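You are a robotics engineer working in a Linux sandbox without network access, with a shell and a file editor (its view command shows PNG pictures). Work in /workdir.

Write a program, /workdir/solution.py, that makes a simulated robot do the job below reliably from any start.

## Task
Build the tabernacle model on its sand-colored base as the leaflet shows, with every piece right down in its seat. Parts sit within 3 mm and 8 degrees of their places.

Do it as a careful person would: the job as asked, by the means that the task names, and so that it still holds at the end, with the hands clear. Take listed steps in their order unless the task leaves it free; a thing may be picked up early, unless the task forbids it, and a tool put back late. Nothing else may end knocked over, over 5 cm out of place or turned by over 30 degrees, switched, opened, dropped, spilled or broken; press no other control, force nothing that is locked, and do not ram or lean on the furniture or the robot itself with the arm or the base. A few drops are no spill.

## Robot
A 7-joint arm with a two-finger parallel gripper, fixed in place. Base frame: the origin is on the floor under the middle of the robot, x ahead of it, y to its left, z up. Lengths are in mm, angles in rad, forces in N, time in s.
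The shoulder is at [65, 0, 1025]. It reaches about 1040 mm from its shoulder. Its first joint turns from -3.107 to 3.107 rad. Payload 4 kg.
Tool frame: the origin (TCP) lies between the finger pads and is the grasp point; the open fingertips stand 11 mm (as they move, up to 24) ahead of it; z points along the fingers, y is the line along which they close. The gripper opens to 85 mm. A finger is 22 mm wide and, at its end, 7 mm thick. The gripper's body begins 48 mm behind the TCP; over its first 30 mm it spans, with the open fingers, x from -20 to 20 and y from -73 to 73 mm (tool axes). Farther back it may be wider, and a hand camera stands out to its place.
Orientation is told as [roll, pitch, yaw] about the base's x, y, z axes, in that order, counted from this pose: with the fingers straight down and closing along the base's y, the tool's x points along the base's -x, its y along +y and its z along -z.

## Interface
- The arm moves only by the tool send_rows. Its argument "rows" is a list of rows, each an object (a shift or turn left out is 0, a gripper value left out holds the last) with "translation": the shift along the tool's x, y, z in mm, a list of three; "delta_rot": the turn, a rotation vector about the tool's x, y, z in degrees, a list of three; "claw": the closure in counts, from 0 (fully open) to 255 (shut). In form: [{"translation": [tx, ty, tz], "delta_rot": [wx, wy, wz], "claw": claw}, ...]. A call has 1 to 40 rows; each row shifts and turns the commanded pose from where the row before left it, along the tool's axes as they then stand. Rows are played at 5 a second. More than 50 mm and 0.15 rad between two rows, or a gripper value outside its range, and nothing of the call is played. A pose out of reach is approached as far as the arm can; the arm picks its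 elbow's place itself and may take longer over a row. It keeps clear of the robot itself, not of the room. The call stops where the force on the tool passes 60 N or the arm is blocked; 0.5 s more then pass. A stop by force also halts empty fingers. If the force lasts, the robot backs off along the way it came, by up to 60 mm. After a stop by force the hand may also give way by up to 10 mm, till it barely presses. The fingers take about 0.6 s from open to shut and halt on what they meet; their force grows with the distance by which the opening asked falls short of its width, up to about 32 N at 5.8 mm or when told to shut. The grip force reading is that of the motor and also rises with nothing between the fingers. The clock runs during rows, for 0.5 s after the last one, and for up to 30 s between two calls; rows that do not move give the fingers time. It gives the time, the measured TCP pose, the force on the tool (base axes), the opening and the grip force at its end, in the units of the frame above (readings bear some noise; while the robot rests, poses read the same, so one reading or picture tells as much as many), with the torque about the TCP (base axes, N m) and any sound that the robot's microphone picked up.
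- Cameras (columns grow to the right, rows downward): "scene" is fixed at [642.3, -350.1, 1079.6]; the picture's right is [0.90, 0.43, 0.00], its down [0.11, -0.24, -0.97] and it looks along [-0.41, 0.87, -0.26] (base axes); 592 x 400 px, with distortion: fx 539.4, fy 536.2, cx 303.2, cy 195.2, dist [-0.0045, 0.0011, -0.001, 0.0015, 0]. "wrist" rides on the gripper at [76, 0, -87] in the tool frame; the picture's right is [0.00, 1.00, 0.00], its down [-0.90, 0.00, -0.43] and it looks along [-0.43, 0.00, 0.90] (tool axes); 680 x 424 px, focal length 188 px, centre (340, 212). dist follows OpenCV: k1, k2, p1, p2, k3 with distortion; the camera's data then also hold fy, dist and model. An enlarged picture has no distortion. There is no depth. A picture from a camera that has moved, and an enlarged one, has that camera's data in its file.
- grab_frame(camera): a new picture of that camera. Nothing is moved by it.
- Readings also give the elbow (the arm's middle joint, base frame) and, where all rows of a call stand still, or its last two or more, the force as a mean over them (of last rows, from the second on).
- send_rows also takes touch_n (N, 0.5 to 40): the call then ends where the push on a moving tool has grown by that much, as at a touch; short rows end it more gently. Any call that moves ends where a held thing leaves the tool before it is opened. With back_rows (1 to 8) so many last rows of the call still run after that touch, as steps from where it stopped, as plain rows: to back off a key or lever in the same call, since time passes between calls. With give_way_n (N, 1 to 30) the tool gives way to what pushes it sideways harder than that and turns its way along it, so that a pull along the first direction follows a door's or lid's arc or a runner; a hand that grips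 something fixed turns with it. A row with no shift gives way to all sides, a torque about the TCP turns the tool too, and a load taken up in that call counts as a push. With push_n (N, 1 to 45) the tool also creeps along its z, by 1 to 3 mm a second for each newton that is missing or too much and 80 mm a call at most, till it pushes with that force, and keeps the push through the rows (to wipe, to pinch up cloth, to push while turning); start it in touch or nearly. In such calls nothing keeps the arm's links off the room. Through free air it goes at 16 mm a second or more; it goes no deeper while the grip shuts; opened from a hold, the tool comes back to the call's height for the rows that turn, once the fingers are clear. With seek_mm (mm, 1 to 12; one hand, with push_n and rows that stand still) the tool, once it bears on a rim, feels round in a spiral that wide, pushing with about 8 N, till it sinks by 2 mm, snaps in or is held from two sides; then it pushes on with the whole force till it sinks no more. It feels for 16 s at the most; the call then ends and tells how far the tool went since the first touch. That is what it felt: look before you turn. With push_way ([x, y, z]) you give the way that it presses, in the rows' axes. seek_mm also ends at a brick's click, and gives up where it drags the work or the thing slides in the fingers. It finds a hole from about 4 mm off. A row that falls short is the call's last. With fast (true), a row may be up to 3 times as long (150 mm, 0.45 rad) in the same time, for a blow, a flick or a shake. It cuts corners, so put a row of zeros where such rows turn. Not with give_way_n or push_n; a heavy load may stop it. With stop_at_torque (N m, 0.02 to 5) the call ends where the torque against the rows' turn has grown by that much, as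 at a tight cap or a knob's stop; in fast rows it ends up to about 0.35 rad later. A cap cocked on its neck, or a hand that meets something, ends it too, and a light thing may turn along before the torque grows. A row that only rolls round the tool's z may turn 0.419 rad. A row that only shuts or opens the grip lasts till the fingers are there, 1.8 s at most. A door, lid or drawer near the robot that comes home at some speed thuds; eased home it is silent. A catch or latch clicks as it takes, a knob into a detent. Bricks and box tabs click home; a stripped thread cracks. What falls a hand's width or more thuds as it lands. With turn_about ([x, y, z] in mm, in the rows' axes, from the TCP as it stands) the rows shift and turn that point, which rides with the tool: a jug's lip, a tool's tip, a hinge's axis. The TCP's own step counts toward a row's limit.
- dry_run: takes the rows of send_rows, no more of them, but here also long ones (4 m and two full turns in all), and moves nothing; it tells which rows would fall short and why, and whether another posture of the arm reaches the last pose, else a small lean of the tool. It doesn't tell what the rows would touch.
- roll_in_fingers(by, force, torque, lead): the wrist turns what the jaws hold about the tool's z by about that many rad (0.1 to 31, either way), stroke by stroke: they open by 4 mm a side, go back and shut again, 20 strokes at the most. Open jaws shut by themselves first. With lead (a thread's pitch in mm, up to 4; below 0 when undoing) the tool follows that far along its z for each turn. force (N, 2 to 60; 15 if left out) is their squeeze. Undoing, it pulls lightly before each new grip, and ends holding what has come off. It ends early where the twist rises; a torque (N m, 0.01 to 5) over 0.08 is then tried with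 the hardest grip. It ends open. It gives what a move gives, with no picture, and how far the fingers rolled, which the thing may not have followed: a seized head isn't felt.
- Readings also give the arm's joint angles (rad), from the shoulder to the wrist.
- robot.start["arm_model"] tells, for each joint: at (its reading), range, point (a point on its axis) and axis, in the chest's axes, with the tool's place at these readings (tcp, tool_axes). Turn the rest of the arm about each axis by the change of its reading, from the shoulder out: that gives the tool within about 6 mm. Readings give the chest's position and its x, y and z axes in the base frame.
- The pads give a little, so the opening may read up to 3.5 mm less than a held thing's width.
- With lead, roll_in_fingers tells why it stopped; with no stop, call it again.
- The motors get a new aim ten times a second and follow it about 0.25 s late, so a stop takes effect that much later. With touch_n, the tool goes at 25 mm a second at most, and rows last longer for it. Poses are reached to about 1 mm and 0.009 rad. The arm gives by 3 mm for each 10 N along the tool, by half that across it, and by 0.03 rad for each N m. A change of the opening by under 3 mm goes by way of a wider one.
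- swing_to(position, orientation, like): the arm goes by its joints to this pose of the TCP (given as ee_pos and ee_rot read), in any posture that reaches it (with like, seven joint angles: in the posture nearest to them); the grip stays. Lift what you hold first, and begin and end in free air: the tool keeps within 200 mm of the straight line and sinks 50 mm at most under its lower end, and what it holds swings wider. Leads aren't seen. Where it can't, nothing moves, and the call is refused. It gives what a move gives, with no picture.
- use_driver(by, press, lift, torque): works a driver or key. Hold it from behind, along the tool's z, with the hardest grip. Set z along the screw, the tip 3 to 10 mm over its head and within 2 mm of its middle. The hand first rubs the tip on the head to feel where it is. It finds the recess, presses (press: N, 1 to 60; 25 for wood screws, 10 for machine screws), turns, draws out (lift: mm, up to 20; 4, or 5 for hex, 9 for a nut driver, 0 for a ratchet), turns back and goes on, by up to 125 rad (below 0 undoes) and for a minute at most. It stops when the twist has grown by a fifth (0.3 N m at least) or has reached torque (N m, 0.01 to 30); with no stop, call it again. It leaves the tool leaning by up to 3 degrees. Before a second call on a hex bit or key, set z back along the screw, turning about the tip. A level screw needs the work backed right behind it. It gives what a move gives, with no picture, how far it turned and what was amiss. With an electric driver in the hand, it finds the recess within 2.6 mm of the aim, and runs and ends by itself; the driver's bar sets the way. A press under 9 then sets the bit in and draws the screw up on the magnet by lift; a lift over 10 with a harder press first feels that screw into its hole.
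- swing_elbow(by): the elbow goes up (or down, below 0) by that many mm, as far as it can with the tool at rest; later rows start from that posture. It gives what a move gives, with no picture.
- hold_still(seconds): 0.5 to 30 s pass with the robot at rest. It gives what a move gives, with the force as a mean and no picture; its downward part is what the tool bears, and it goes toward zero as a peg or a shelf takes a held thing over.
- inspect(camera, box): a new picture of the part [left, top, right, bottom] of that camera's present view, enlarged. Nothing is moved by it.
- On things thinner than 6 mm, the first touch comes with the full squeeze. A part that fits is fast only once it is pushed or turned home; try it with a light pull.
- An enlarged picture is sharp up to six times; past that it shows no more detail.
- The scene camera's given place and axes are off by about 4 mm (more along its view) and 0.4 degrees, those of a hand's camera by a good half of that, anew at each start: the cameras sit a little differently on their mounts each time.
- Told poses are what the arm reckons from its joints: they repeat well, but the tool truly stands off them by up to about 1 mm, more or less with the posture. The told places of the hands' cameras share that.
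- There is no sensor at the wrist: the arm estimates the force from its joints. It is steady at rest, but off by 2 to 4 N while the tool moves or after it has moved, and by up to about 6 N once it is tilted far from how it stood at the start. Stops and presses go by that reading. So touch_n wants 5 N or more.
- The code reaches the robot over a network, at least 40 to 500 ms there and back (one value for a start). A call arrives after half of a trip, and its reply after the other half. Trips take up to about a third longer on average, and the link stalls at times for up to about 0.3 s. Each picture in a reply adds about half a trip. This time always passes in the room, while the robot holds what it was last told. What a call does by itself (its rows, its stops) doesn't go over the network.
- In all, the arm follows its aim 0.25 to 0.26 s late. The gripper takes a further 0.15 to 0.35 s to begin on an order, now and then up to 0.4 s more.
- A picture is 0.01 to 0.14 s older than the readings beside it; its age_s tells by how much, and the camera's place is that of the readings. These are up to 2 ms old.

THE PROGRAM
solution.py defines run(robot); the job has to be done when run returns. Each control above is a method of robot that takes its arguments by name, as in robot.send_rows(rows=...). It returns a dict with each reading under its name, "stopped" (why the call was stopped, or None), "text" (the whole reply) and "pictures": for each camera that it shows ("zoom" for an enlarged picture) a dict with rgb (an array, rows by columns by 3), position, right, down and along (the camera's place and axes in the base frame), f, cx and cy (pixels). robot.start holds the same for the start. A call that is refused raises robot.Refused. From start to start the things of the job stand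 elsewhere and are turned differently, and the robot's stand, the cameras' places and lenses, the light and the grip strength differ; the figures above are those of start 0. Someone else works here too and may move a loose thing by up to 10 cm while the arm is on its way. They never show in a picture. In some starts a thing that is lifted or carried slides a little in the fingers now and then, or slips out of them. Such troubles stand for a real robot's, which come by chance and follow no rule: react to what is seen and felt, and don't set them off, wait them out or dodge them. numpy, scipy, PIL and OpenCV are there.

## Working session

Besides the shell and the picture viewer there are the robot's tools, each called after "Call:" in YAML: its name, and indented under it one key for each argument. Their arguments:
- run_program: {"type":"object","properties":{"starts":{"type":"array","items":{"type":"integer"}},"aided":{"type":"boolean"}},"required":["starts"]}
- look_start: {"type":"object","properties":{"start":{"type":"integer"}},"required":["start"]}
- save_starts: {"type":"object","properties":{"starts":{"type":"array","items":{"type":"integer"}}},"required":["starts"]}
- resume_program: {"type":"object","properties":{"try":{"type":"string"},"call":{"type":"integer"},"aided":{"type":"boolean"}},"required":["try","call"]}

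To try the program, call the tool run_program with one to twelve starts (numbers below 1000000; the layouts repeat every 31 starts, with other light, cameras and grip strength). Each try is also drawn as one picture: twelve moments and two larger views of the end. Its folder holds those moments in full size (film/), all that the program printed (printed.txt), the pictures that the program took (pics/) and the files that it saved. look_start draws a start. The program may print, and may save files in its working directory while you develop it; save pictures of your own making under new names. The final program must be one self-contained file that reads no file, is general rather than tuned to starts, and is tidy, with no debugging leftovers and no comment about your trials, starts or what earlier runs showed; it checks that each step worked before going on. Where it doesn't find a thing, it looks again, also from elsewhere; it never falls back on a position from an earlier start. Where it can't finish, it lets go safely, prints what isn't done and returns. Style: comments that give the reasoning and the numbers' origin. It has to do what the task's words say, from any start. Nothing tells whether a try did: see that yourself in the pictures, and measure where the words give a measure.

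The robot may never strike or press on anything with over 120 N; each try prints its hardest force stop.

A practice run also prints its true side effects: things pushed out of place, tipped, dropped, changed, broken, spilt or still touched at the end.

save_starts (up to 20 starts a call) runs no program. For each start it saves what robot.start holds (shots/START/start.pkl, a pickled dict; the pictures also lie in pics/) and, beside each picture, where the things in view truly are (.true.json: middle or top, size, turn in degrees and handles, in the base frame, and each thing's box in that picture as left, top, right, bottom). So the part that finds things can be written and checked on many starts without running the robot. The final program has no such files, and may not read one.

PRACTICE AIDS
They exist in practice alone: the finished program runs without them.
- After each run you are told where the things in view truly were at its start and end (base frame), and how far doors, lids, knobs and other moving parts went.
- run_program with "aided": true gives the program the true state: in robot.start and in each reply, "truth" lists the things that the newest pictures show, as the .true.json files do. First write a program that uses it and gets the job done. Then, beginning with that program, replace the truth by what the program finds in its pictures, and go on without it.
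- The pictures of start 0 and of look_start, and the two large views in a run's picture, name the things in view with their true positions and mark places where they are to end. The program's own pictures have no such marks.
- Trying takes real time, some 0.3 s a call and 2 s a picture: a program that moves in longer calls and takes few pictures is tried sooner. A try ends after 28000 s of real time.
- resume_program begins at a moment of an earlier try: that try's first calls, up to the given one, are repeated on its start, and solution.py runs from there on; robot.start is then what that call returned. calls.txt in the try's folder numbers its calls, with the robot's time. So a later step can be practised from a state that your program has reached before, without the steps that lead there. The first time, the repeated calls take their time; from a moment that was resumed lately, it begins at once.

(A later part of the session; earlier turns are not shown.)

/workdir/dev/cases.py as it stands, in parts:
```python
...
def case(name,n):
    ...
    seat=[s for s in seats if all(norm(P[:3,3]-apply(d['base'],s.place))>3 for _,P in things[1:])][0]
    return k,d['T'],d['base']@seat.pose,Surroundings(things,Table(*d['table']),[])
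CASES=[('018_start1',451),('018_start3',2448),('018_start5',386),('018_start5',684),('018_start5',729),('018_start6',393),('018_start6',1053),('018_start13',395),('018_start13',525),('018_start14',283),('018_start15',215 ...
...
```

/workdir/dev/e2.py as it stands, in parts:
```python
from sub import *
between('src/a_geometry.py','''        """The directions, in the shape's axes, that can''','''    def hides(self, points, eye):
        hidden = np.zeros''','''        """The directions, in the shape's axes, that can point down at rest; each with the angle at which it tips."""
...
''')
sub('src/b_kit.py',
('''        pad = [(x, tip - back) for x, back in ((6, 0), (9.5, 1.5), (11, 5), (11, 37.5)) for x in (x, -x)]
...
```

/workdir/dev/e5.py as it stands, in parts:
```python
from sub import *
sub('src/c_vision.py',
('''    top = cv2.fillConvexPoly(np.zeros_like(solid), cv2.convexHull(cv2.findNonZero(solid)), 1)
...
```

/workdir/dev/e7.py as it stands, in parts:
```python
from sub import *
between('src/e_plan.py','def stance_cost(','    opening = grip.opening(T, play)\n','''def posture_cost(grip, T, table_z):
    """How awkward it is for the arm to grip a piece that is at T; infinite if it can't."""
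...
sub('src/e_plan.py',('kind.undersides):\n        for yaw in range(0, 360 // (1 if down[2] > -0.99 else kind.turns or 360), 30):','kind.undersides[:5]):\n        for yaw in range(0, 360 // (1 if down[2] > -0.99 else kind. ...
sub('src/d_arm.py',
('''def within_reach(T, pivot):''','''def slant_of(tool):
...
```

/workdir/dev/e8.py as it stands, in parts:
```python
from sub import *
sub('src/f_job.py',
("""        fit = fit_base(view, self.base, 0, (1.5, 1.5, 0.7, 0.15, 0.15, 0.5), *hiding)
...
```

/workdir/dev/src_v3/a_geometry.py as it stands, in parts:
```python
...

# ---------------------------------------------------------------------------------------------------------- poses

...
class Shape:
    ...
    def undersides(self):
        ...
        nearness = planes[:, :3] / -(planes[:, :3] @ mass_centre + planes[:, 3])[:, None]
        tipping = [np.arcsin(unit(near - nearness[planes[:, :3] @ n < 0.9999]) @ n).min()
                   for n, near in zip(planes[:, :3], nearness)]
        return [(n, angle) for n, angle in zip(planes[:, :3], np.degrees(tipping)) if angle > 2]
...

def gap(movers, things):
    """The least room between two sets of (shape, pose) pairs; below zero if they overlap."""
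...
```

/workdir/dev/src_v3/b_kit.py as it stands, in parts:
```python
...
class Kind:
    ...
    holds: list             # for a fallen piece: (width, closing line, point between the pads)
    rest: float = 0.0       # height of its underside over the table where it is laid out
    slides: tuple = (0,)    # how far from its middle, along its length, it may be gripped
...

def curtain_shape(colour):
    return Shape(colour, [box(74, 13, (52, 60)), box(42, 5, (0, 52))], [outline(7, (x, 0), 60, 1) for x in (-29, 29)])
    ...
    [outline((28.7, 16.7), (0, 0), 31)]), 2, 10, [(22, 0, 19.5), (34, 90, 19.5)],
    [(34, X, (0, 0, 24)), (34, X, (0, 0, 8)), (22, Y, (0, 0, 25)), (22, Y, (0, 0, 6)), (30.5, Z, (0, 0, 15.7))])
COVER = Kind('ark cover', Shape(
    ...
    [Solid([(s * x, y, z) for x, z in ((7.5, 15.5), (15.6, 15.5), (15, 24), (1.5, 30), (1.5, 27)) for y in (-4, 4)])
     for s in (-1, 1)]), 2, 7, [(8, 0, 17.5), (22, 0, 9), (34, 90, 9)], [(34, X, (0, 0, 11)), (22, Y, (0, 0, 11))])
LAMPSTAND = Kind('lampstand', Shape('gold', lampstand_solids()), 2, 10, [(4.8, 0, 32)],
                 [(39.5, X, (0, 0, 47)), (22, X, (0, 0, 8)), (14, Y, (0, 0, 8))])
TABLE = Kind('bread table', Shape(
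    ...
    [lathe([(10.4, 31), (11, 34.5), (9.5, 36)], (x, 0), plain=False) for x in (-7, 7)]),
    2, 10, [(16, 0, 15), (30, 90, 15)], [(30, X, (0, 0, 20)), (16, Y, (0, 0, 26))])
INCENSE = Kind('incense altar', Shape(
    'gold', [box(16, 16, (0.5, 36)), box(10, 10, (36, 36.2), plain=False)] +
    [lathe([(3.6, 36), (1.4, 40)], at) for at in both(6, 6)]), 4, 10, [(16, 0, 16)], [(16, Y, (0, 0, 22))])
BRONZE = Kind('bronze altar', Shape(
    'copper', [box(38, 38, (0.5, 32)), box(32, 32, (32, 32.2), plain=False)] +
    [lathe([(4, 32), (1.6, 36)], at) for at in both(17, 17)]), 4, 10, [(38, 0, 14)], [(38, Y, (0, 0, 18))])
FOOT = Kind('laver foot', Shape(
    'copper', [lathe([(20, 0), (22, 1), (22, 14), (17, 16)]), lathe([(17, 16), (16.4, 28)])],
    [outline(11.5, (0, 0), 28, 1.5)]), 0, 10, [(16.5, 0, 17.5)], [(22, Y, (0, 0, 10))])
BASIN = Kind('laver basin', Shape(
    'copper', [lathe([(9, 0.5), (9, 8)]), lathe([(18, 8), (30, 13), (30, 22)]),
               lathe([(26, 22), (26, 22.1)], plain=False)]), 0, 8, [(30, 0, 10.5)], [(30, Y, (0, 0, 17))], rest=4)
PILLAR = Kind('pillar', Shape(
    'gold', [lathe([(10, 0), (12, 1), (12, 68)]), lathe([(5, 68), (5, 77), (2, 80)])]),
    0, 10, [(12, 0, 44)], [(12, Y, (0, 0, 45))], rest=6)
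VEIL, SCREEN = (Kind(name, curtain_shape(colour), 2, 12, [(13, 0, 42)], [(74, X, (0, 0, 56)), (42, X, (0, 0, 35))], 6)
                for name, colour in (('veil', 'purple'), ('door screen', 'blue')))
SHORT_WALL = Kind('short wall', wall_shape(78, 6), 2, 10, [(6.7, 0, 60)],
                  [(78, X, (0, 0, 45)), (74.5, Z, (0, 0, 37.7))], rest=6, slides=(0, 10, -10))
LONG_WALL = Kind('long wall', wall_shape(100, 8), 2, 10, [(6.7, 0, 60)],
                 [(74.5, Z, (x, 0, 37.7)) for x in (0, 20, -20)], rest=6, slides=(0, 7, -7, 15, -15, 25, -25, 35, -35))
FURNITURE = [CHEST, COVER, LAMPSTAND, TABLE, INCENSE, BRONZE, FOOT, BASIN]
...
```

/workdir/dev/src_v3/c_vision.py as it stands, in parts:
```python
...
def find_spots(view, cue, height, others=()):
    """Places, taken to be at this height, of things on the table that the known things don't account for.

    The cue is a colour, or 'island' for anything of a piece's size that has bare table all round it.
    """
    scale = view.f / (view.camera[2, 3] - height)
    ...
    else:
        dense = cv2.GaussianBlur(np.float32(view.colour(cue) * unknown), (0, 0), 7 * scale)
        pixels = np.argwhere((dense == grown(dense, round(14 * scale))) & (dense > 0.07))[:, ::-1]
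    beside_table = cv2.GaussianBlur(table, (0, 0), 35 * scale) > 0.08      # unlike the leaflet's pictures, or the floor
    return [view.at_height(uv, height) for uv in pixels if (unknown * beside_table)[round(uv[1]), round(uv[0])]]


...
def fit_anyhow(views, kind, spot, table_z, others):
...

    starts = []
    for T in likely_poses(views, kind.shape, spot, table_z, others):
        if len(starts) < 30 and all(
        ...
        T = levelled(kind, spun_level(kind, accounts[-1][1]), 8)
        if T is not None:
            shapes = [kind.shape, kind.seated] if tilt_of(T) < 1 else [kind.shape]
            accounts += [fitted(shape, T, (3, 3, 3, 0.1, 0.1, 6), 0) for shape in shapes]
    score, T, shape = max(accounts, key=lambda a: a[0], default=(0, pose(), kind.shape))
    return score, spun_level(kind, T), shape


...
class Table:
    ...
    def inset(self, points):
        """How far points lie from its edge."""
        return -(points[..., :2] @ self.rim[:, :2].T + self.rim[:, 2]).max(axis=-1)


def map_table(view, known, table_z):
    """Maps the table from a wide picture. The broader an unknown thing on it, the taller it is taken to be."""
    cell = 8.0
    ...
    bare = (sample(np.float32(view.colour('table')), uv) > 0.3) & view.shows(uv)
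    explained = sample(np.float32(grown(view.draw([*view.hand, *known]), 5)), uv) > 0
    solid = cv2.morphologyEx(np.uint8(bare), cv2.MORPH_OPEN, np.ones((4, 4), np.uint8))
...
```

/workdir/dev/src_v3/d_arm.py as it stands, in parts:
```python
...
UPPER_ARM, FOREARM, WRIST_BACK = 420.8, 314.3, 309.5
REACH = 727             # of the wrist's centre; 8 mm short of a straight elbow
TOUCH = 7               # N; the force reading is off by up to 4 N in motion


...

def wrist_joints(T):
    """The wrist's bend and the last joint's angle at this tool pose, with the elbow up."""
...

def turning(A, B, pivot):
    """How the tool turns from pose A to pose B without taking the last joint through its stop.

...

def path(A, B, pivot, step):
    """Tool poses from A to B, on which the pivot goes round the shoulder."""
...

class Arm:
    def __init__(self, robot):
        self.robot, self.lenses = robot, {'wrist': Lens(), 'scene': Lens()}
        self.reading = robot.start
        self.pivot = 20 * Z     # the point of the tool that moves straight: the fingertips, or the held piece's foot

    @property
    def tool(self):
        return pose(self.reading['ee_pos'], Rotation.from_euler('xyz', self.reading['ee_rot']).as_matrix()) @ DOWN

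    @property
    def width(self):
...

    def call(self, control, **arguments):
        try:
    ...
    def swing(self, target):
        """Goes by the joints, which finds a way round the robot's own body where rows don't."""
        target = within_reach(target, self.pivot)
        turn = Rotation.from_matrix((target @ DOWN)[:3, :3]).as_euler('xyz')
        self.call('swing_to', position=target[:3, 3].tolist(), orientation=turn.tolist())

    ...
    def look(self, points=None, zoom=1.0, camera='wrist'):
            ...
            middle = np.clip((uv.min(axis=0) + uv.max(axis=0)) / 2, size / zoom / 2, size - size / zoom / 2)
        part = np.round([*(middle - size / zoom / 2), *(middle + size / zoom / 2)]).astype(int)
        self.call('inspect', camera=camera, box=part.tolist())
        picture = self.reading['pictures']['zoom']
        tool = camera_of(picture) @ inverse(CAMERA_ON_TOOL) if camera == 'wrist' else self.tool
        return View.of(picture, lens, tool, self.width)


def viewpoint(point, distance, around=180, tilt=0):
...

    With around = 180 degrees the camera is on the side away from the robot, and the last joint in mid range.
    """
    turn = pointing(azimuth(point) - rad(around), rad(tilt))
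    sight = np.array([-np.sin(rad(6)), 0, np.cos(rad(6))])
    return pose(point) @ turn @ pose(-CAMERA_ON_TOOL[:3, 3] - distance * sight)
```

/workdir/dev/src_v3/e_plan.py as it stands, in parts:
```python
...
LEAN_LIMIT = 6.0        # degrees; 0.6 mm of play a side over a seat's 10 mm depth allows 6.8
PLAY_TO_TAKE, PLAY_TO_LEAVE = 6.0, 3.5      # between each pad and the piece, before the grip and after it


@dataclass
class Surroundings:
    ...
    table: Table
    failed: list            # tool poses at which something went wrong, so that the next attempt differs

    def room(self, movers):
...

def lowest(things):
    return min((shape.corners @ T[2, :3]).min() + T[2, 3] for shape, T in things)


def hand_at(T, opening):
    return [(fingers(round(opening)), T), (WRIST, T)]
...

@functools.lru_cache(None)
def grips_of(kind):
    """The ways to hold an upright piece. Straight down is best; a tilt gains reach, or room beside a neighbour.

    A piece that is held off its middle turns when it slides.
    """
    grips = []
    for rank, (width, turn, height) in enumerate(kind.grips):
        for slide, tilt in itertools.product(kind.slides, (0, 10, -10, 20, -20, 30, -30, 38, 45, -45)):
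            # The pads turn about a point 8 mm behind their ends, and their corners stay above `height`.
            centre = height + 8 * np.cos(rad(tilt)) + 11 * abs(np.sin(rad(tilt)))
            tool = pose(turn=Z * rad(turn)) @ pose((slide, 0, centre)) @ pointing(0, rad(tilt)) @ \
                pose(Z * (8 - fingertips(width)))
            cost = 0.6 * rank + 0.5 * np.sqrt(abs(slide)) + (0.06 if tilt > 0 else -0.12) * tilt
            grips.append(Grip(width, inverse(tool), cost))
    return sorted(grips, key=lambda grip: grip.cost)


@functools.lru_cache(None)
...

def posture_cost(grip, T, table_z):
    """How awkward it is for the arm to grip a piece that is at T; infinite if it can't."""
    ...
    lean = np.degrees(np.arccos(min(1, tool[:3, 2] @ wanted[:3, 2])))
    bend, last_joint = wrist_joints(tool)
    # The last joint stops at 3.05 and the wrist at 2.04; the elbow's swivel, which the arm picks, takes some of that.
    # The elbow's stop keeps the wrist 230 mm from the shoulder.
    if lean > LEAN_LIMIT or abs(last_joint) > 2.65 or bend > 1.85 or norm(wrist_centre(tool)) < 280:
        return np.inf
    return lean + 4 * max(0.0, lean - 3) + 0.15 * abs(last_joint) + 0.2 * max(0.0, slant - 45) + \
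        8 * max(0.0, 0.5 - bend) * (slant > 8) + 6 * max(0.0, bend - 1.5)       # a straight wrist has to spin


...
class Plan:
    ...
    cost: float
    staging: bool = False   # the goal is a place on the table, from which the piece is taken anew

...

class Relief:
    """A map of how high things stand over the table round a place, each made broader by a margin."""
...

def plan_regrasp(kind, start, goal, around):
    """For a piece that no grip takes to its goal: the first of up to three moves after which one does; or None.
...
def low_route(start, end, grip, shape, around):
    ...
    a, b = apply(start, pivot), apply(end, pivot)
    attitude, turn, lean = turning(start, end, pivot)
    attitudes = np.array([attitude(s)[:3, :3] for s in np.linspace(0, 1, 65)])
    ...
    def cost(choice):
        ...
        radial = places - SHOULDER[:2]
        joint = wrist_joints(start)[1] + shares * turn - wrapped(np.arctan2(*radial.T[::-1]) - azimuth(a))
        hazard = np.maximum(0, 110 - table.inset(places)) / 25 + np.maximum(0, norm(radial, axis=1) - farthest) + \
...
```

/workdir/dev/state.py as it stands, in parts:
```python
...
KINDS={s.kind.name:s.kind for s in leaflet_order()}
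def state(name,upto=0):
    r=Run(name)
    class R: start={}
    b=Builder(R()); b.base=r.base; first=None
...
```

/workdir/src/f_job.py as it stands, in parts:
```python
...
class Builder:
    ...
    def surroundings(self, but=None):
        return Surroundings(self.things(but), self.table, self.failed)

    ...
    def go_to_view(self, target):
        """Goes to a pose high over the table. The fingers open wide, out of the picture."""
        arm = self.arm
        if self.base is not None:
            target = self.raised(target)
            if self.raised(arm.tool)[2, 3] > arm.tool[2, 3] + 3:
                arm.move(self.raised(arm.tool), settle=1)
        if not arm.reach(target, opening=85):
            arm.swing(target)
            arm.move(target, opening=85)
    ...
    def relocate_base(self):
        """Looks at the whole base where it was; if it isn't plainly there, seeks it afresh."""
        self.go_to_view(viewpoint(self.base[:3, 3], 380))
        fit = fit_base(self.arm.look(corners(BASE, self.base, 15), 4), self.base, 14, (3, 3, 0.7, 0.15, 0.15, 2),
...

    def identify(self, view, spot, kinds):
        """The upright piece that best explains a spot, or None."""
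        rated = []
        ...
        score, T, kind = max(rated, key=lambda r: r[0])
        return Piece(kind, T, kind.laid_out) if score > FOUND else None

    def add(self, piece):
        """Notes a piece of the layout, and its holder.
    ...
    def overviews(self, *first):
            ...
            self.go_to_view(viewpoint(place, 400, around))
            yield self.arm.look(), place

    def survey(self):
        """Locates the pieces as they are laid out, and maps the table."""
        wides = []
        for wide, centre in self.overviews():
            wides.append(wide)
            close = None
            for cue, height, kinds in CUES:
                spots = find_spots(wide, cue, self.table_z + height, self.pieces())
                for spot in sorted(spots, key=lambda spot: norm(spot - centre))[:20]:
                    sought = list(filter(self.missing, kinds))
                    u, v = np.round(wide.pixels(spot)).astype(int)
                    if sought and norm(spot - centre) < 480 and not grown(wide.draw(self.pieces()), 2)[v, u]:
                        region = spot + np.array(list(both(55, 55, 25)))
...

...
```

```bash
cd /workdir/dev && cat > e9.py <<'E'
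from sub import *
sub('src/a_geometry.py',
("""        tipping = [np.arcsin(unit(near - nearness[planes[:, :3] @ n < 0.9999]) @ n).min()
""","""        tipping = [np.arcsin((unit(near - nearness[planes[:, :3] @ n < 0.9999]) @ n).min().clip(-1, 1))
"""))
sub('src/d_arm.py',
("""REACH = 727             # of the wrist's centre; 8 mm short of a straight elbow
""","""REACH = 727             # of the wrist's centre; 8 mm short of a straight elbow
NEAREST = 290           # of the wrist's centre; the elbow's stop keeps it 230 mm from the shoulder
"""))
between('src/d_arm.py','def wrist_joints','def path','''def wrist_bend(T):
    """The angle between forearm and tool at this tool pose, with the elbow up."""
    wrist = wrist_centre(T)
    corner = np.arccos(np.clip((FOREARM ** 2 + wrist @ wrist - UPPER_ARM ** 2) / (2 * FOREARM * norm(wrist)), -1, 1))
    forearm = apply(pose(turn=unit(np.cross(Z, wrist)) * corner), unit(wrist))
    return np.arccos(np.clip(forearm @ T[:3, 2], -1, 1))


def split(T):
    """A tool pose's lean from the vertical, as a rotation vector, and the yaw that is left."""
    lean = turn_onto(-Z, T[:3, 2])
    return lean, heading(pose(turn=-lean) @ T @ DOWN)


def last_joint(T):
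    """The last joint's angle if the tool were stood upright where it is."""
    return wrapped(np.pi + split(T)[1] - azimuth(T[:3, 3]))


def turning(A, B):
    """How the tool turns from pose A to pose B without taking the last joint through its stop.

    Gives its attitude as a function of the share of the way, the change of yaw, and the change of lean.
    """
    (lean_a, yaw_a), (lean_b, yaw_b) = split(A), split(B)
    turn = wrapped(azimuth(B[:3, 3]) - azimuth(A[:3, 3])) + last_joint(B) - last_joint(A)
    if norm((B - A)[:3, 3]) < 100 and abs(wrapped(turn)) < 0.3:
        turn = wrapped(turn)
    return lambda s: pose(turn=(1 - s) * lean_a + s * lean_b) @ pointing(yaw_a + s * turn), turn, norm(lean_b - lean_a)


''')
sub('src/d_arm.py',
("turning(A, B, pivot)\n    a, b","turning(A, B)\n    a, b"),
('''class Arm:
    def __init__(self, robot):
        self.robot, self.lenses = robot, {'wrist': Lens(), 'scene': Lens()}
''','''class Linkage:
    """The arm's joints, for rehearsing a move. The arm follows rows with the least turning of its joints."""

    def __init__(self, start):
        model, chest = start['arm_model'], pose(start['chest position'], np.transpose(start['chest axes']))
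        self.at, self.limits = np.array(model['at']), np.transpose(model['range'])
        self.points, self.axes = apply(chest, model['point']), unit(np.array(model['axis'])) @ chest[:3, :3].T
        self.tool = chest @ pose(model['tcp'], Rotation.from_matrix(np.transpose(model['tool_axes'])).as_matrix())

    def follow(self, joints, target):
        """The joint angles that the arm comes to at a pose near by, in two Newton steps."""
        for _ in range(2):
            T, points, axes = pose(), [], []
            for point, axis, angle in zip(self.points, self.axes, joints - self.at):
                points.append(apply(T, point))
                axes.append(T[:3, :3] @ axis)
                T = T @ turned_about(point, axis * angle)
            T = T @ self.tool
            rates = np.r_[np.cross(axes, T[:3, 3] - points).T / WRIST_BACK, np.transpose(axes)]
            miss = np.r_[(target - T)[:3, 3] / WRIST_BACK, T[:3, :3] @ turn_between(T, target)]
            joints = np.clip(joints + rates.T @ np.linalg.solve(rates @ rates.T + 1e-4 * np.eye(6), miss), *self.limits)
        return joints

    def elbow_up(self, T):
        """The joint angles at a nearly upright tool pose with the upper arm untwisted."""
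        joints = np.array([azimuth(SHOULDER + wrist_centre(T)), 0.7, 0, 1.4, 0, 1, last_joint(T)])
        for _ in range(8):
            joints = self.follow(joints, T) * (1, 1, 0.3, 1, 1, 1, 1)
        return self.follow(joints, T)

    def manages(self, poses, pivot):
        """Whether the arm gets through these poses with no joint near its stop, and ends much as it began."""
        joints = self.elbow_up(poses[0])
        for A, B in zip(poses, poses[1:]):
            for T in path(A, B, pivot, 30):
                joints = self.follow(joints, T)
                if np.delete(abs(joints - self.limits), 3, axis=1).min() < 0.1:     # the elbow has REACH and NEAREST
                    return False
        return twist(joints) < 1.2


def twist(joints):
    """How far the forearm is rolled out of its usual posture; tilted moves leave it so, and lower the elbow."""
    return abs(joints[4]) if joints[5] > 0 else np.pi


class Arm:
    def __init__(self, robot):
        self.robot, self.linkage = robot, Linkage(robot.start)
        self.lenses = {'wrist': Lens(), 'scene': Lens()}
'''),
('''        """Goes by the joints, which finds a way round the robot's own body where rows don't."""
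''','''        """Goes by the joints, which finds a way round the robot's own body where rows don't, and ends elbow up."""
'''),
('''position=target[:3, 3].tolist(), orientation=turn.tolist())''','''position=target[:3, 3].tolist(), orientation=turn.tolist(),
                  like=self.linkage.elbow_up(target).tolist())'''),
('''    def call(self, control''','''    @property
    def twist(self):
        return twist(self.reading['joint angles'])

    def call(self, control'''),
('''        part = np.round([*(middle - size / zoom / 2), *(middle + size / zoom / 2)]).astype(int)
        self.call('inspect', camera=camera, box=part.tolist())
        picture = self.reading['pictures']['zoom']
        tool = camera_of(picture) @ inverse(CAMERA_ON_TOOL) if camera == 'wrist' else self.tool
        return View.of(picture, lens, tool, self.width)
''','''        return self.enlarged(camera, middle - size / zoom / 2, middle + size / zoom / 2)

    def enlarged(self, camera, low, high):
        self.call('inspect', camera=camera, box=np.round([*low, *high]).astype(int).tolist())
        picture = self.reading['pictures']['zoom']
        tool = camera_of(picture) @ inverse(CAMERA_ON_TOOL) if camera == 'wrist' else self.tool
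        return View.of(picture, self.lenses[camera], tool, self.width)

    def panorama(self):
        """All that the hand camera shows, twice as sharp: its four quarters enlarged and joined."""
        half = np.array(self.robot.start['pictures']['wrist']['rgb'].shape[1::-1]) // 2
        views = [[self.enlarged('wrist', half * (i, j), half * (i + 1, j + 1)) for i in (0, 1)] for j in (0, 1)]
        return replace(views[0][0], rgb=np.vstack([np.hstack([view.rgb for view in row]) for row in views]))
'''),
('''    With around = 180 degrees the camera is on the side away from the robot, and the last joint in mid range.
''','''    With around = 180 degrees the camera is on the side away from the robot, and the last joint in mid range. Close to
    the robot the view is taken steeper and from farther off.
'''),
('''    return pose(point) @ turn @ pose(-CAMERA_ON_TOOL[:3, 3] - distance * sight)

''','''    T = pose(point) @ turn @ pose(-CAMERA_ON_TOOL[:3, 3] - distance * sight)
    return T if norm(wrist_centre(T)) > NEAREST else viewpoint(point, distance + 8, around, 0.85 * tilt)
'''))
sub('src/e_plan.py',
('''    bend, last_joint = wrist_joints(tool)
    # The last joint stops at 3.05 and the wrist at 2.04; the elbow's swivel, which the arm picks, takes some of that.
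    # The elbow's stop keeps the wrist 230 mm from the shoulder.
    if lean > LEAN_LIMIT or abs(last_joint) > 2.65 or bend > 1.85 or norm(wrist_centre(tool)) < 280:
        return np.inf
    return lean + 4 * max(0.0, lean - 3) + 0.15 * abs(last_joint) + 0.2 * max(0.0, slant - 45) + \\
        8 * max(0.0, 0.5 - bend) * (slant > 8) + 6 * max(0.0, bend - 1.5)       # a straight wrist has to spin
''','''    # A hand that leans sideways swings the forearm about the elbow, some 280 mm out, and the last joint with it.
    out, aside, _ = apply(pose(turn=-Z * azimuth(tool[:3, 3])), wrist_centre(tool))
    roll = abs(last_joint(tool) - np.array([0, np.arctan2(aside, max(out - 280, 60))])).max()
    bend = wrist_bend(tool)
    # The last joint stops at 3.05 and the wrist at 2.04; the elbow's swivel, which the arm picks, takes some of that.
    if lean > LEAN_LIMIT or roll > 2.65 or bend > 1.85 or norm(wrist_centre(tool)) < NEAREST:
        return np.inf
    return lean + 4 * max(0.0, lean - 3) + 0.15 * roll + 0.2 * max(0.0, slant - 45) + 6 * max(0.0, bend - 1.5)
'''),
("turning(start, end, pivot)","turning(start, end)"),
("wrist_joints(start)[1] +","last_joint(start) +"),
('''    failed: list            # tool poses at which something went wrong, so that the next attempt differs
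''','''    linkage: Linkage
    failed: list            # tool poses at which something went wrong, so that the next attempt differs
'''),
('''PLAY_TO_TAKE, PLAY_TO_LEAVE = 6.0, 3.5      # between each pad and the piece, before the grip and after it
''','''PLAY_TO_TAKE, PLAY_TO_LEAVE = 6.0, 3.5      # between each pad and the piece, before the grip and after it
TIGHT_PLAY = 2.2        # for a piece that lies close by something; its place is known to about 1 mm
STEEP = 25              # degrees; with the hand slanted more than this, the arm's posture can go astray
'''))
between('src/e_plan.py','@functools.lru_cache(None)\ndef holds_of','def posture_cost','''@functools.lru_cache(None)
def holds_of(kind, awkward=False):
    """The ways to hold a piece that lies any way up: from all round each closing line.

    The more of the pads bears on it the better, but of a piece that lies flat only their corners get hold.
    """
    spots = [(0, 8, 0), (0, 3, 1), (5, 4, 1.5), (-5, 4, 1.5), (8.5, 2.3, 3), (-8.5, 2.3, 3)]    # across, back, cost
    holds = [] if awkward else [replace(grip, cost=grip.cost / 4) for grip in grips_of(kind)]
    for rank, (width, line, centre) in enumerate(kind.awkward if awkward else kind.holds):
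        for side, angle, (x, back, cost) in itertools.product((1, -1) if line[2] else (1,), range(0, 360, 15), spots):
            tool = pose(centre, turn_onto(Y, side * line)) @ pose(turn=Y * rad(angle)) @ \\
                pose((-x, 0, back - fingertips(width)))
            if gap(hand_at(tool, width + 2), [(kind.shape, pose())]) > 0.3:
                holds.append(Grip(width, inverse(tool), cost + (4 if awkward else 0.5 * rank) + 0.05 * abs(centre[0])))
    return holds


''')
between('src/e_plan.py','    staging: bool','class Relief','''    play: float             # at the pads when it is taken
    staging: bool = False   # the goal is a place on the table, from which the piece is taken anew

    @property
    def steep(self):
        return max(slant_of(self.grip.tool_for(T)) for T in (self.start, self.goal)) > STEEP

    def workable(self, linkage):
        """Rehearses a steep move, from the view over the piece to the view over its goal."""
        poses = [self.grip.stance(T, back) for T, backs in ((self.start, (100, 0, 30)), (self.goal, (30, 0, 100)))
                 for back in backs]
        return not self.steep or linkage.manages([overhead(self.start), *poses, overhead(self.goal)], self.grip.pivot)


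def plan_transfer(kind, start, goal, around, play=PLAY_TO_TAKE):
    """The best grip that suits both ends, or None."""
    best = None
    for grip in grips_of(kind) if tilt_of(start) < 25 else []:
        bound = (best.cost if best else np.inf) - grip.cost
        if bound <= 0:
            break
        taking, at_start = best_stance(kind, grip, start, play, around, bound)
        if at_start is not None:
            leaving, at_goal = best_stance(kind, grip, goal, PLAY_TO_LEAVE, around, bound - taking)
            plan = Plan(grip, at_start, at_goal, grip.cost + taking + leaving, play)
            if at_goal is not None and plan.workable(around.linkage):
                best = plan
    return best


''')
between('src/e_plan.py','def plan_regrasp','# -------------------------------------------------------------------------------------------','''def plan_regrasp(kind, start, goal, around, play=PLAY_TO_TAKE):
    """For a piece that no grip takes to its goal: the first of up to three moves after which one does; or None.

    Each move sets it down on the table; taken with the hand tilted one way and left with it tilted the other, it
    has made a quarter turn.
    """
    def stances(holds, T, play):
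        costs, likes = zip(*[best_stance(kind, grip, T, play, around) for grip in holds])
        return np.array(costs), likes

    holds = holds_of(kind) + [grip for grip in holds_of(kind, True) if stances([grip], start, play)[0] < np.inf]
    taking, starts = stances(holds, start, play)
    stages = list(stages_for(kind, apply(start, kind.shape.middle), around))
    if not stages or taking.min() == np.inf:
        return None
    grip_costs, tipping = np.array([grip.cost + 10 for grip in holds]), np.array([[cost] for _, cost in stages])
    finals = [plan.cost if plan else np.inf for plan in [plan_transfer(kind, T, goal, around) for T, _ in stages]]
    # The table is mostly free there, so a stage is judged by the arm's posture alone until a plan picks it.
    costs = np.array([[min(posture_cost(grip, like, around.table.z) for like in likes) for grip in holds]
                      for likes in [kind.likenesses(T) for T, _ in stages]])
    goals, refused = {}, np.zeros_like(costs)
    while True:
        remaining = np.array(finals)
        for _ in range(2):
            onwards = grip_costs + (costs + tipping + remaining[:, None]).min(axis=0)
            remaining = np.minimum(remaining, (costs + onwards).min(axis=1))
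        total = taking + grip_costs + costs + refused + tipping + remaining[:, None]
        i, j = np.unravel_index(total.argmin(), total.shape)
        if total[i, j] == np.inf:
            return None
        if i not in goals:
            costs[i], goals[i] = stances(holds, stages[i][0], PLAY_TO_TAKE)
            continue
        plan = Plan(holds[j], starts[j], goals[i][j], total[i, j], play, staging=True)
        if plan.workable(around.linkage):
            return plan
        refused[i, j] = np.inf


''')
open('/workdir/src/d_arm.py','a').write('''

def overhead(T):
    """The view straight down on a thing, in which the arm is at ease and clear of everything."""
    return viewpoint(T[:3, 3], 380)
''')
E
python3 e9.py; tail -22 ../src/d_arm.py; head -3 ../src/e_plan.py
```

```text
    def panorama(self):
        """All that the hand camera shows, twice as sharp: its four quarters enlarged and joined."""
        half = np.array(self.robot.start['pictures']['wrist']['rgb'].shape[1::-1]) // 2
        views = [[self.enlarged('wrist', half * (i, j), half * (i + 1, j + 1)) for i in (0, 1)] for j in (0, 1)]
        return replace(views[0][0], rgb=np.vstack([np.hstack([view.rgb for view in row]) for row in views]))


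def viewpoint(point, distance, around=180, tilt=0):
    """The tool pose that shows a point in the clear middle of the picture, 6 degrees off the tool's axis.

    With around = 180 degrees the camera is on the side away from the robot, and the last joint in mid range. Close to
    the robot the view is taken steeper and from farther off.
    """
    turn = pointing(azimuth(point) - rad(around), rad(tilt))
    sight = np.array([-np.sin(rad(6)), 0, np.cos(rad(6))])
    T = pose(point) @ turn @ pose(-CAMERA_ON_TOOL[:3, 3] - distance * sight)
    return T if norm(wrist_centre(T)) > NEAREST else viewpoint(point, distance + 8, around, 0.85 * tilt)


def overhead(T):
    """The view straight down on a thing, in which the arm is at ease and clear of everything."""
    return viewpoint(T[:3, 3], 380)


# ----------------------------------------------------------------------------------------------- choosing a grip
```

```bash
cd /workdir/dev && cat > e10.py <<'E'
from sub import *
sub('src/b_kit.py',
('''    rest: float = 0.0       # height''','''    awkward: list           # more such holds, for where it leans on something or lies close beside it
    rest: float = 0.0       # height'''),
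('''(30.5, Z, (0, 0, 15.7))])''','''(30.5, Z, (0, 0, 15.7))],
    [(30.5, Z, (x, 0, 15.7)) for x in (-12, 12)])'''),
('''[(34, X, (0, 0, 11)), (22, Y, (0, 0, 11))])''','''[(34, X, (0, 0, 11)), (22, Y, (0, 0, 11))],
    [(8, Y, (0, 0, 22)), (14, Y, (0, 0, 3.5)), (22, Y, (11, 0, 11)), (22, Y, (-11, 0, 11))])'''),
('''(22, X, (0, 0, 8)), (14, Y, (0, 0, 8))])''','''(22, X, (0, 0, 8)), (14, Y, (0, 0, 8))],
                 [(4.8, Y, (x, 0, 46)) for x in (-11, 0, 11)] + [(54, Z, (0, 0, 27))])'''),
('''[(30, X, (0, 0, 20)), (16, Y, (0, 0, 26))])''','''[(30, X, (0, 0, 20)), (16, Y, (0, 0, 26))],
    [(35.5, Z, (0, 0, 18.2)), (16, Y, (0, 0, 6)), (30, X, (0, 0, 6)), (30, X, (0, 0, 27))])'''),
('''[(16, 0, 16)], [(16, Y, (0, 0, 22))])''','''[(16, 0, 16)], [(16, Y, (0, 0, 22))],
    [(16, Y, (0, 0, 8)), (16, Y, (0, 0, 31)), (39.5, Z, (0, 0, 20.2))])'''),
('''[(38, 0, 14)], [(38, Y, (0, 0, 18))])''','''[(38, 0, 14)], [(38, Y, (0, 0, 18))],
    [(38, Y, (x, 0, z)) for x in (-11, 11) for z in (8, 25)] + [(31.5, Z, (0, 12, 16.2))])'''),
('''[(16.5, 0, 17.5)], [(22, Y, (0, 0, 10))])''','''[(16.5, 0, 17.5)], [(22, Y, (0, 0, 10))],
    [(16.5, Y, (0, 0, 23)), (28, Z, (0, 0, 14))])'''),
('''0, 8, [(30, 0, 10.5)], [(30, Y, (0, 0, 17))], rest=4)''','''0, 8, [(30, 0, 10.5)], [(30, Y, (0, 0, 17))],
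    [(21.5, Z, (0, 0, 11.2))], rest=4)'''),
('''[(12, Y, (0, 0, 45))], rest=6)
VEIL, SCREEN = (Kind(name, curtain_shape(colour), 2, 12, [(13, 0, 42)], [(74, X, (0, 0, 56)), (42, X, (0, 0, 35))], 6)
''','''[(12, Y, (0, 0, 45))], [(12, Y, (0, 0, z)) for z in (12, 28, 61)] + [(80, Z, (0, 0, 40))], 6)
VEIL, SCREEN = (Kind(name, curtain_shape(colour), 2, 12, [(13, 0, 42)], [(74, X, (0, 0, 56)), (42, X, (0, 0, 35))],
                     [(13, Y, (x, 0, 56)) for x in (-29, 0, 29)] + [(5, Y, (0, 0, 10)), (60, Z, (0, 0, 30))], rest=6)
'''),
('''(74.5, Z, (0, 0, 37.7))], rest=6, slides=(0, 10, -10))''','''(74.5, Z, (0, 0, 37.7))], wall_faces(78), 6, (0, 10, -10))'''),
('''for x in (0, 20, -20)], rest=6, slides=(0, 7, -7, 15, -15, 25, -25, 35, -35))''','''for x in (0, 20, -20)], wall_faces(100), 6,
                 (0, 7, -7, 15, -15, 25, -25, 35, -35))'''),
('''def curtain_shape''','''def wall_faces(length):
    """Holds on a wall's two faces, near each of its edges."""
    return [(6.7, Y, (x, 0, z)) for x, z in ((0, 65), (0, 11), (length / 2 - 10, 42), (10 - length / 2, 42))]


def curtain_shape'''))
sub('src/c_vision.py',
('''    """Places, taken to be at this height, of things on the table that the known things don't account for.

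    The cue is a colour, or 'island' for anything of a piece's size that has bare table all round it.
''','''    """Places, taken to be at this height, of things that the known things don't account for.

    The cue is a colour, or 'island' for anything of a piece's size that has bare table all round it. Each place comes
    with its distance from bare table, which is long for the floor and for the leaflet's pictures.
'''),
('''(0, 0), 7 * scale)
        pixels = np.argwhere((dense == grown(dense, round(14 * scale))) & (dense > 0.07))[:, ::-1]
    beside_table = cv2.GaussianBlur(table, (0, 0), 35 * scale) > 0.08      # unlike the leaflet's pictures, or the floor
    return [view.at_height(uv, height) for uv in pixels if (unknown * beside_table)[round(uv[1]), round(uv[0])]]
''','''(0, 0), 6 * scale)
        pixels = np.argwhere((dense == grown(dense, round(14 * scale))) & (dense > 0.07))[:, ::-1]
    inland = cv2.distanceTransform(np.uint8(cv2.blur(table, (5, 5)) < 0.7), cv2.DIST_L2, 3) / scale
    return [(view.at_height((u, v), height), inland[v, u]) for u, v in np.rint(pixels).astype(int)
            if unknown[v, u] and inland[v, u] < 110]
'''),
('''        if T is not None:
            shapes = [kind.shape, kind.seated] if tilt_of(T) < 1 else [kind.shape]
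            accounts += [fitted(shape, T, (3, 3, 3, 0.1, 0.1, 6), 0) for shape in shapes]
    score, T, shape = max(accounts, key=lambda a: a[0], default=(0, pose(), kind.shape))
    return score, spun_level(kind, T), shape
''','''        if T is not None and over_table(T) < 3:     # nothing else that it could lie on is so low
            accounts.append(fitted(kind.shape, shifted(T, -Z * over_table(T)), (3, 3, 0.1, 0.1, 0.1, 6), -0.02))
        elif T is not None:
            shapes = [kind.shape, kind.seated] if tilt_of(T) < 1 else [kind.shape]
            accounts += [fitted(shape, T, (3, 3, 3, 0.1, 0.1, 6), 0) for shape in shapes]
    score, T, shape = max(accounts, key=lambda a: a[0], default=(0, pose(), kind.shape))
    return score, shifted(spun_level(kind, T), Z * max(0, -over_table(T))), shape
'''),
('''    starts = []
    for T in likely_poses''','''    def over_table(T):
        return lowest([(kind.shape, T)]) - table_z

    starts = []
    for T in likely_poses'''),
('''        return -(points[..., :2] @ self.rim[:, :2].T + self.rim[:, 2]).max(axis=-1)
''','''        return -(points[..., :2] @ self.rim[:, :2].T + self.rim[:, 2]).max(axis=-1)

    def cluttered(self, point):
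        return (norm((self.clutter - point)[:, :2], axis=1) < 12).any()
'''),
('''[*view.hand, *known]), 5)), uv)''','''[*view.hand, *known]), 10)), uv)'''))
sub('src/e_plan.py',('''def lowest(things):
    return min((shape.corners @ T[2, :3]).min() + T[2, 3] for shape, T in things)


''',''))
sub('src/a_geometry.py',('''def gap(movers''','''def lowest(things):
    return min((shape.corners @ T[2, :3]).min() + T[2, 3] for shape, T in things)


def gap(movers'''))
sub('src/f_job.py',
("self.table, self.failed)","self.table, self.arm.linkage, self.failed)"),
('''        """Goes to a pose high over the table. The fingers open wide, out of the picture."""
''','''        """Goes to a pose high over the table. The fingers open wide, out of the picture.

        Up there the arm has room to get back into its usual posture.
        """
'''),
('''        if not arm.reach(target, opening=85):
''','''        if not arm.reach(target, opening=85) or (arm.twist > 0.4 and slant_of(target) < 1):
'''),
("self.go_to_view(viewpoint(self.base[:3, 3], 380))","self.go_to_view(overhead(self.base))"),
('''    def identify(self, view, spot, kinds):
        """The upright piece that best explains a spot, or None."""''','''    def identify(self, view, spot, kinds, least):
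        """The upright piece that best explains a spot, or None if none has this rating."""'''),
("if score > FOUND else None\n\n    def add","if score > least else None\n\n    def add"),
("            yield self.arm.look(), place","            yield self.arm.panorama(), place"),
("turning(self.arm.tool, self.grip.tool_for(T), self.grip.pivot)","turning(self.arm.tool, self.grip.tool_for(T))"),
("opening = grip.opening(piece.pose, PLAY_TO_TAKE)\n","opening = grip.opening(piece.pose, plan.play)\n        if plan.steep or arm.twist > 0.9:\n            self.go_to_view(overhead(piece.pose))\n"),
('''        for planner, some in ((plan_transfer, astray), (plan_regrasp, astray),
                              (plan_transfer, pieces[len(astray):]), (plan_regrasp, pieces[len(astray):])):
            for piece in some:
                plan = planner(seat.kind, piece.pose, goal, self.surroundings(but=piece))
''','''        for some in (astray, pieces[len(astray):]):
            for play, planner, piece in itertools.product((PLAY_TO_TAKE, TIGHT_PLAY), (plan_transfer, plan_regrasp), some):
                plan = planner(seat.kind, piece.pose, goal, self.surroundings(but=piece), play)
'''),
('''        troubled, self.failed = False, []
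        for _ in range(MOVES):
''','''        """Moves the seat's piece until it is seated; gives up early if three times running no move comes about."""
        troubled, idle, self.failed = False, 0, []
        for _ in range(MOVES):
'''),
('''                self.failed += [] if self.stance is None else [self.stance]
''','''                self.failed += [] if self.stance is None else [self.stance]
            idle = idle + 1 if self.stance is None else 0
            if idle == 3:
                break
'''))
between('src/f_job.py','    def survey(self)','    def study','''    def survey(self):
        """Locates the pieces as they are laid out, and maps the table. Doubtful matches wait for a better view."""
        wides = []
        for wide, centre in self.overviews():
            wides.append(wide)
            close, least = None, max(FOUND, 0.7 - 0.05 * len(wides))
            for cue, height, kinds in CUES:
                if cue == 'gold' and (self.missing(VEIL) or self.missing(SCREEN)):
                    break       # without their rack, the end of a wall might pass for a pillar
                spots = find_spots(wide, cue, self.table_z + height, self.pieces())
                for spot, _ in sorted(spots, key=lambda s: norm(s[0] - centre) + 4 * s[1])[:20]:
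                    sought = list(filter(self.missing, kinds))
                    u, v = np.round(wide.pixels(spot)).astype(int)
                    if sought and norm(spot - centre) < 480 and not grown(wide.draw(self.pieces()), 4)[v, u]:
                        region = spot + np.array(list(both(55, 55, 25)))
                        if close is None or not close.shows(close.pixels(region)).all():
                            close = self.arm.look(region, 4)
                        piece = self.identify(close, spot, sought, least)
                        if piece:
                            self.add(piece)
            if not any(self.missing(seat.kind) for seat in self.seats):
                break
        self.table = map_table(wides[0], self.things(), self.table_z)

''')
between('src/f_job.py','    def seek(self','    def measure','''    def seek(self, kind):
        """Seeks a piece that fell, was moved or was overlooked, starting from where one was last seen."""
        near, tried = self.base[:3, 3] if self.last_seen is None else self.last_seen, []
        for wide, _ in self.overviews(near):
            spots = [spot for cue in [kind.shape.colour] + ['water'] * (kind is BASIN)
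                     for spot, _ in find_spots(wide, cue, self.table_z + 15, self.pieces())
                     if self.table.inset(spot) > -30 and norm((spot - SHOULDER)[:2]) < 850]
            for _ in range(3):
                spots = [spot for spot in spots if all(norm(spot - other) > 30 for other in tried)]
                if spots:
                    tried.append(min(spots, key=lambda spot: norm(spot - near) + 250 * self.table.cluttered(spot)))
                    piece = self.study(tried[-1], kind)
                    if piece:
                        self.loose.append(piece)
                        self.table = replace(map_table(wide, self.things(), self.table_z), rim=self.table.rim)
                        return

''')
sub('dev/state.py',("class R: start={}","class R: start=START"),("def state(","START=pickle.load(open(glob.glob('/workdir/shots/*/start.pkl')[0],'rb'))\ndef state("))
sub('dev/cases.py',("Table(*d['table']),[])","Table(*d['table']),Linkage(START),[])"),("    return k,d['T'],","    h=lowest([(k.shape,d['T'])])-d['table'][0]\n    if h<0 or (h<3 and levelled(k,d['T'],1) is not None): d['T']=shifted(d['T'],-Z*h)\n    return k,d['T'],"))
E
python3 e10.py; cat > t_cases.py <<'E'
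from cases import *
for name,n in CASES[int(sys.argv[1])::2]:
    k,T,g,a=case(name,n); t=time.time(); pl=None
    for play,planner in itertools.product((PLAY_TO_TAKE,TIGHT_PLAY),(plan_transfer,plan_regrasp)):
        pl=planner(k,T,g,a,play)
        if pl: break
    s='none' if not pl else 'cost %.1f w%g play %g stag %d slants %.0f %.0f gcost %.1f'%(pl.cost,pl.grip.width,pl.play,pl.staging,*[slant_of(pl.grip.tool_for(P)) for P in (pl.start,pl.goal)],pl.grip.cost)
    print(name,n,k.name,'up',T[2,:3],'h%.0f'%(lowest([(k.shape,T)])-740),s,'t%.0f'%(time.time()-t),flush=True)
E
export OMP_NUM_THREADS=1; (timeout 550 python3 t_cases.py 0 & timeout 550 python3 t_cases.py 1; wait)
```

```text
018_start3 2448 long wall up [-0. -1. -0.] h-1 none t10
018_start5 684 long wall up [ 0.01 -0.99  0.17] h0 none t0
018_start6 393 incense altar up [0. 1. 0.] h0 cost 32.0 w39.5 play 6 stag 1 slants 0 0 gcost 5.0 t17
018_start13 395 pillar up [-1. -0. -0.] h-0 cost 36.7 w80 play 6 stag 1 slants 0 0 gcost 5.0 t22
018_start14 283 veil up [ 1.  0. -0.] h-0 cost 22.9 w13 play 6 stag 1 slants 30 60 gcost 4.0 t7
018_start1 451 laver foot up [-1.  0. -0.] h-1 cost 33.8 w22 play 6 stag 1 slants 0 0 gcost 1.0 t57
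018_start5 386 door screen up [ 0.96 -0.    0.29] h0 cost 21.5 w13 play 6 stag 1 slants 13 60 gcost 4.0 t6
018_start5 729 long wall up [-0.01  0.99  0.11] h1 none t1
018_start15 2806 long wall up [ 0. -1.  0.] h0 none t10
018_start6 1053 long wall up [-0. -1. -0.] h0 none t6
018_start13 525 pillar up [-1.  0. -0.] h-0 cost 36.7 w80 play 6 stag 1 slants 0 0 gcost 5.0 t18
018_start15 2153 short wall up [ 0.01 -0.91  0.42] h0 cost 18.9 w78 play 6 stag 1 slants 20 45 gcost 3.0 t3
```

```bash
cd /workdir/dev && cat > /tmp/t.py <<'E'
import sys; sys.path.insert(0,'/workdir/dev')
from cases import *
ims=[]
for name,n in [CASES[i] for i in (1,3,4,6,11)]:
    k,T,g,a=case(name,n); r=Run(name); V=views_of(r,n)
    hs=holds_of(k)+holds_of(k,True)
    ok=[(h.width,round(slant_of(h.tool_for(l)))) for h in hs for c,l in [best_stance(k,h,T,2.2,a)] if l is not None]
    print(name,n,'r %.0f'%norm(T[:2,3]-SHOULDER[:2]),'rel base',apply(inverse(a.things[0][1]),apply(T,k.shape.middle)),len(ok),ok[:8],'az of width axis',np.degrees(wrapped(np.arctan2(T[1,2],T[0,2])-azimuth(T[:3,3]))).round(),'stages',len(list(stages_for(k,T[:3,3],a))),[p.round() for p in free_places(T[:3,3],a)])
    v=V[0]; ims.append(label(cv2.resize(overlay(v,[(k.shape,T)]),(476,297),interpolation=cv2.INTER_AREA),'%s %d'%(name,n)))
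mont(ims,3)
E
python3 /tmp/t.py
```

```text
018_start3 2448 r 545 rel base [-153.07 -143.25  -14.43] 60 [(74.5, 0), (74.5, 0), (74.5, 0), (74.5, 15), (74.5, 15), (74.5, 0), (74.5, 0), (74.5, 0)] az of width axis 155.0 stages 56 [array([253., 454.]), array([334., 379.])]
018_start5 684 r 596 rel base [-131.84  104.04   -8.14] 0 [] az of width axis -16.0 stages 56 [array([246., 333.]), array([315., 258.])]
018_start5 729 r 581 rel base [-27.42 102.96  -9.19] 0 [] az of width axis -1.0 stages 56 [array([248., 330.]), array([317., 255.])]
018_start6 1053 r 500 rel base [ -31.14 -200.11  -14.5 ] 52 [(74.5, 0), (74.5, 0), (74.5, 0), (74.5, 15), (74.5, 15), (74.5, 0), (74.5, 0), (74.5, 0)] az of width axis 155.0 stages 56 [array([280., 430.]), array([349., 352.])]
018_start15 2806 r 537 rel base [  57.39 -119.69  -14.55] 48 [(74.5, 0), (74.5, 0), (74.5, 0), (74.5, 15), (74.5, 15), (74.5, 0), (74.5, 0), (74.5, 0)] az of width axis -134.0 stages 56 [array([294., 464.]), array([357., 386.])]
```

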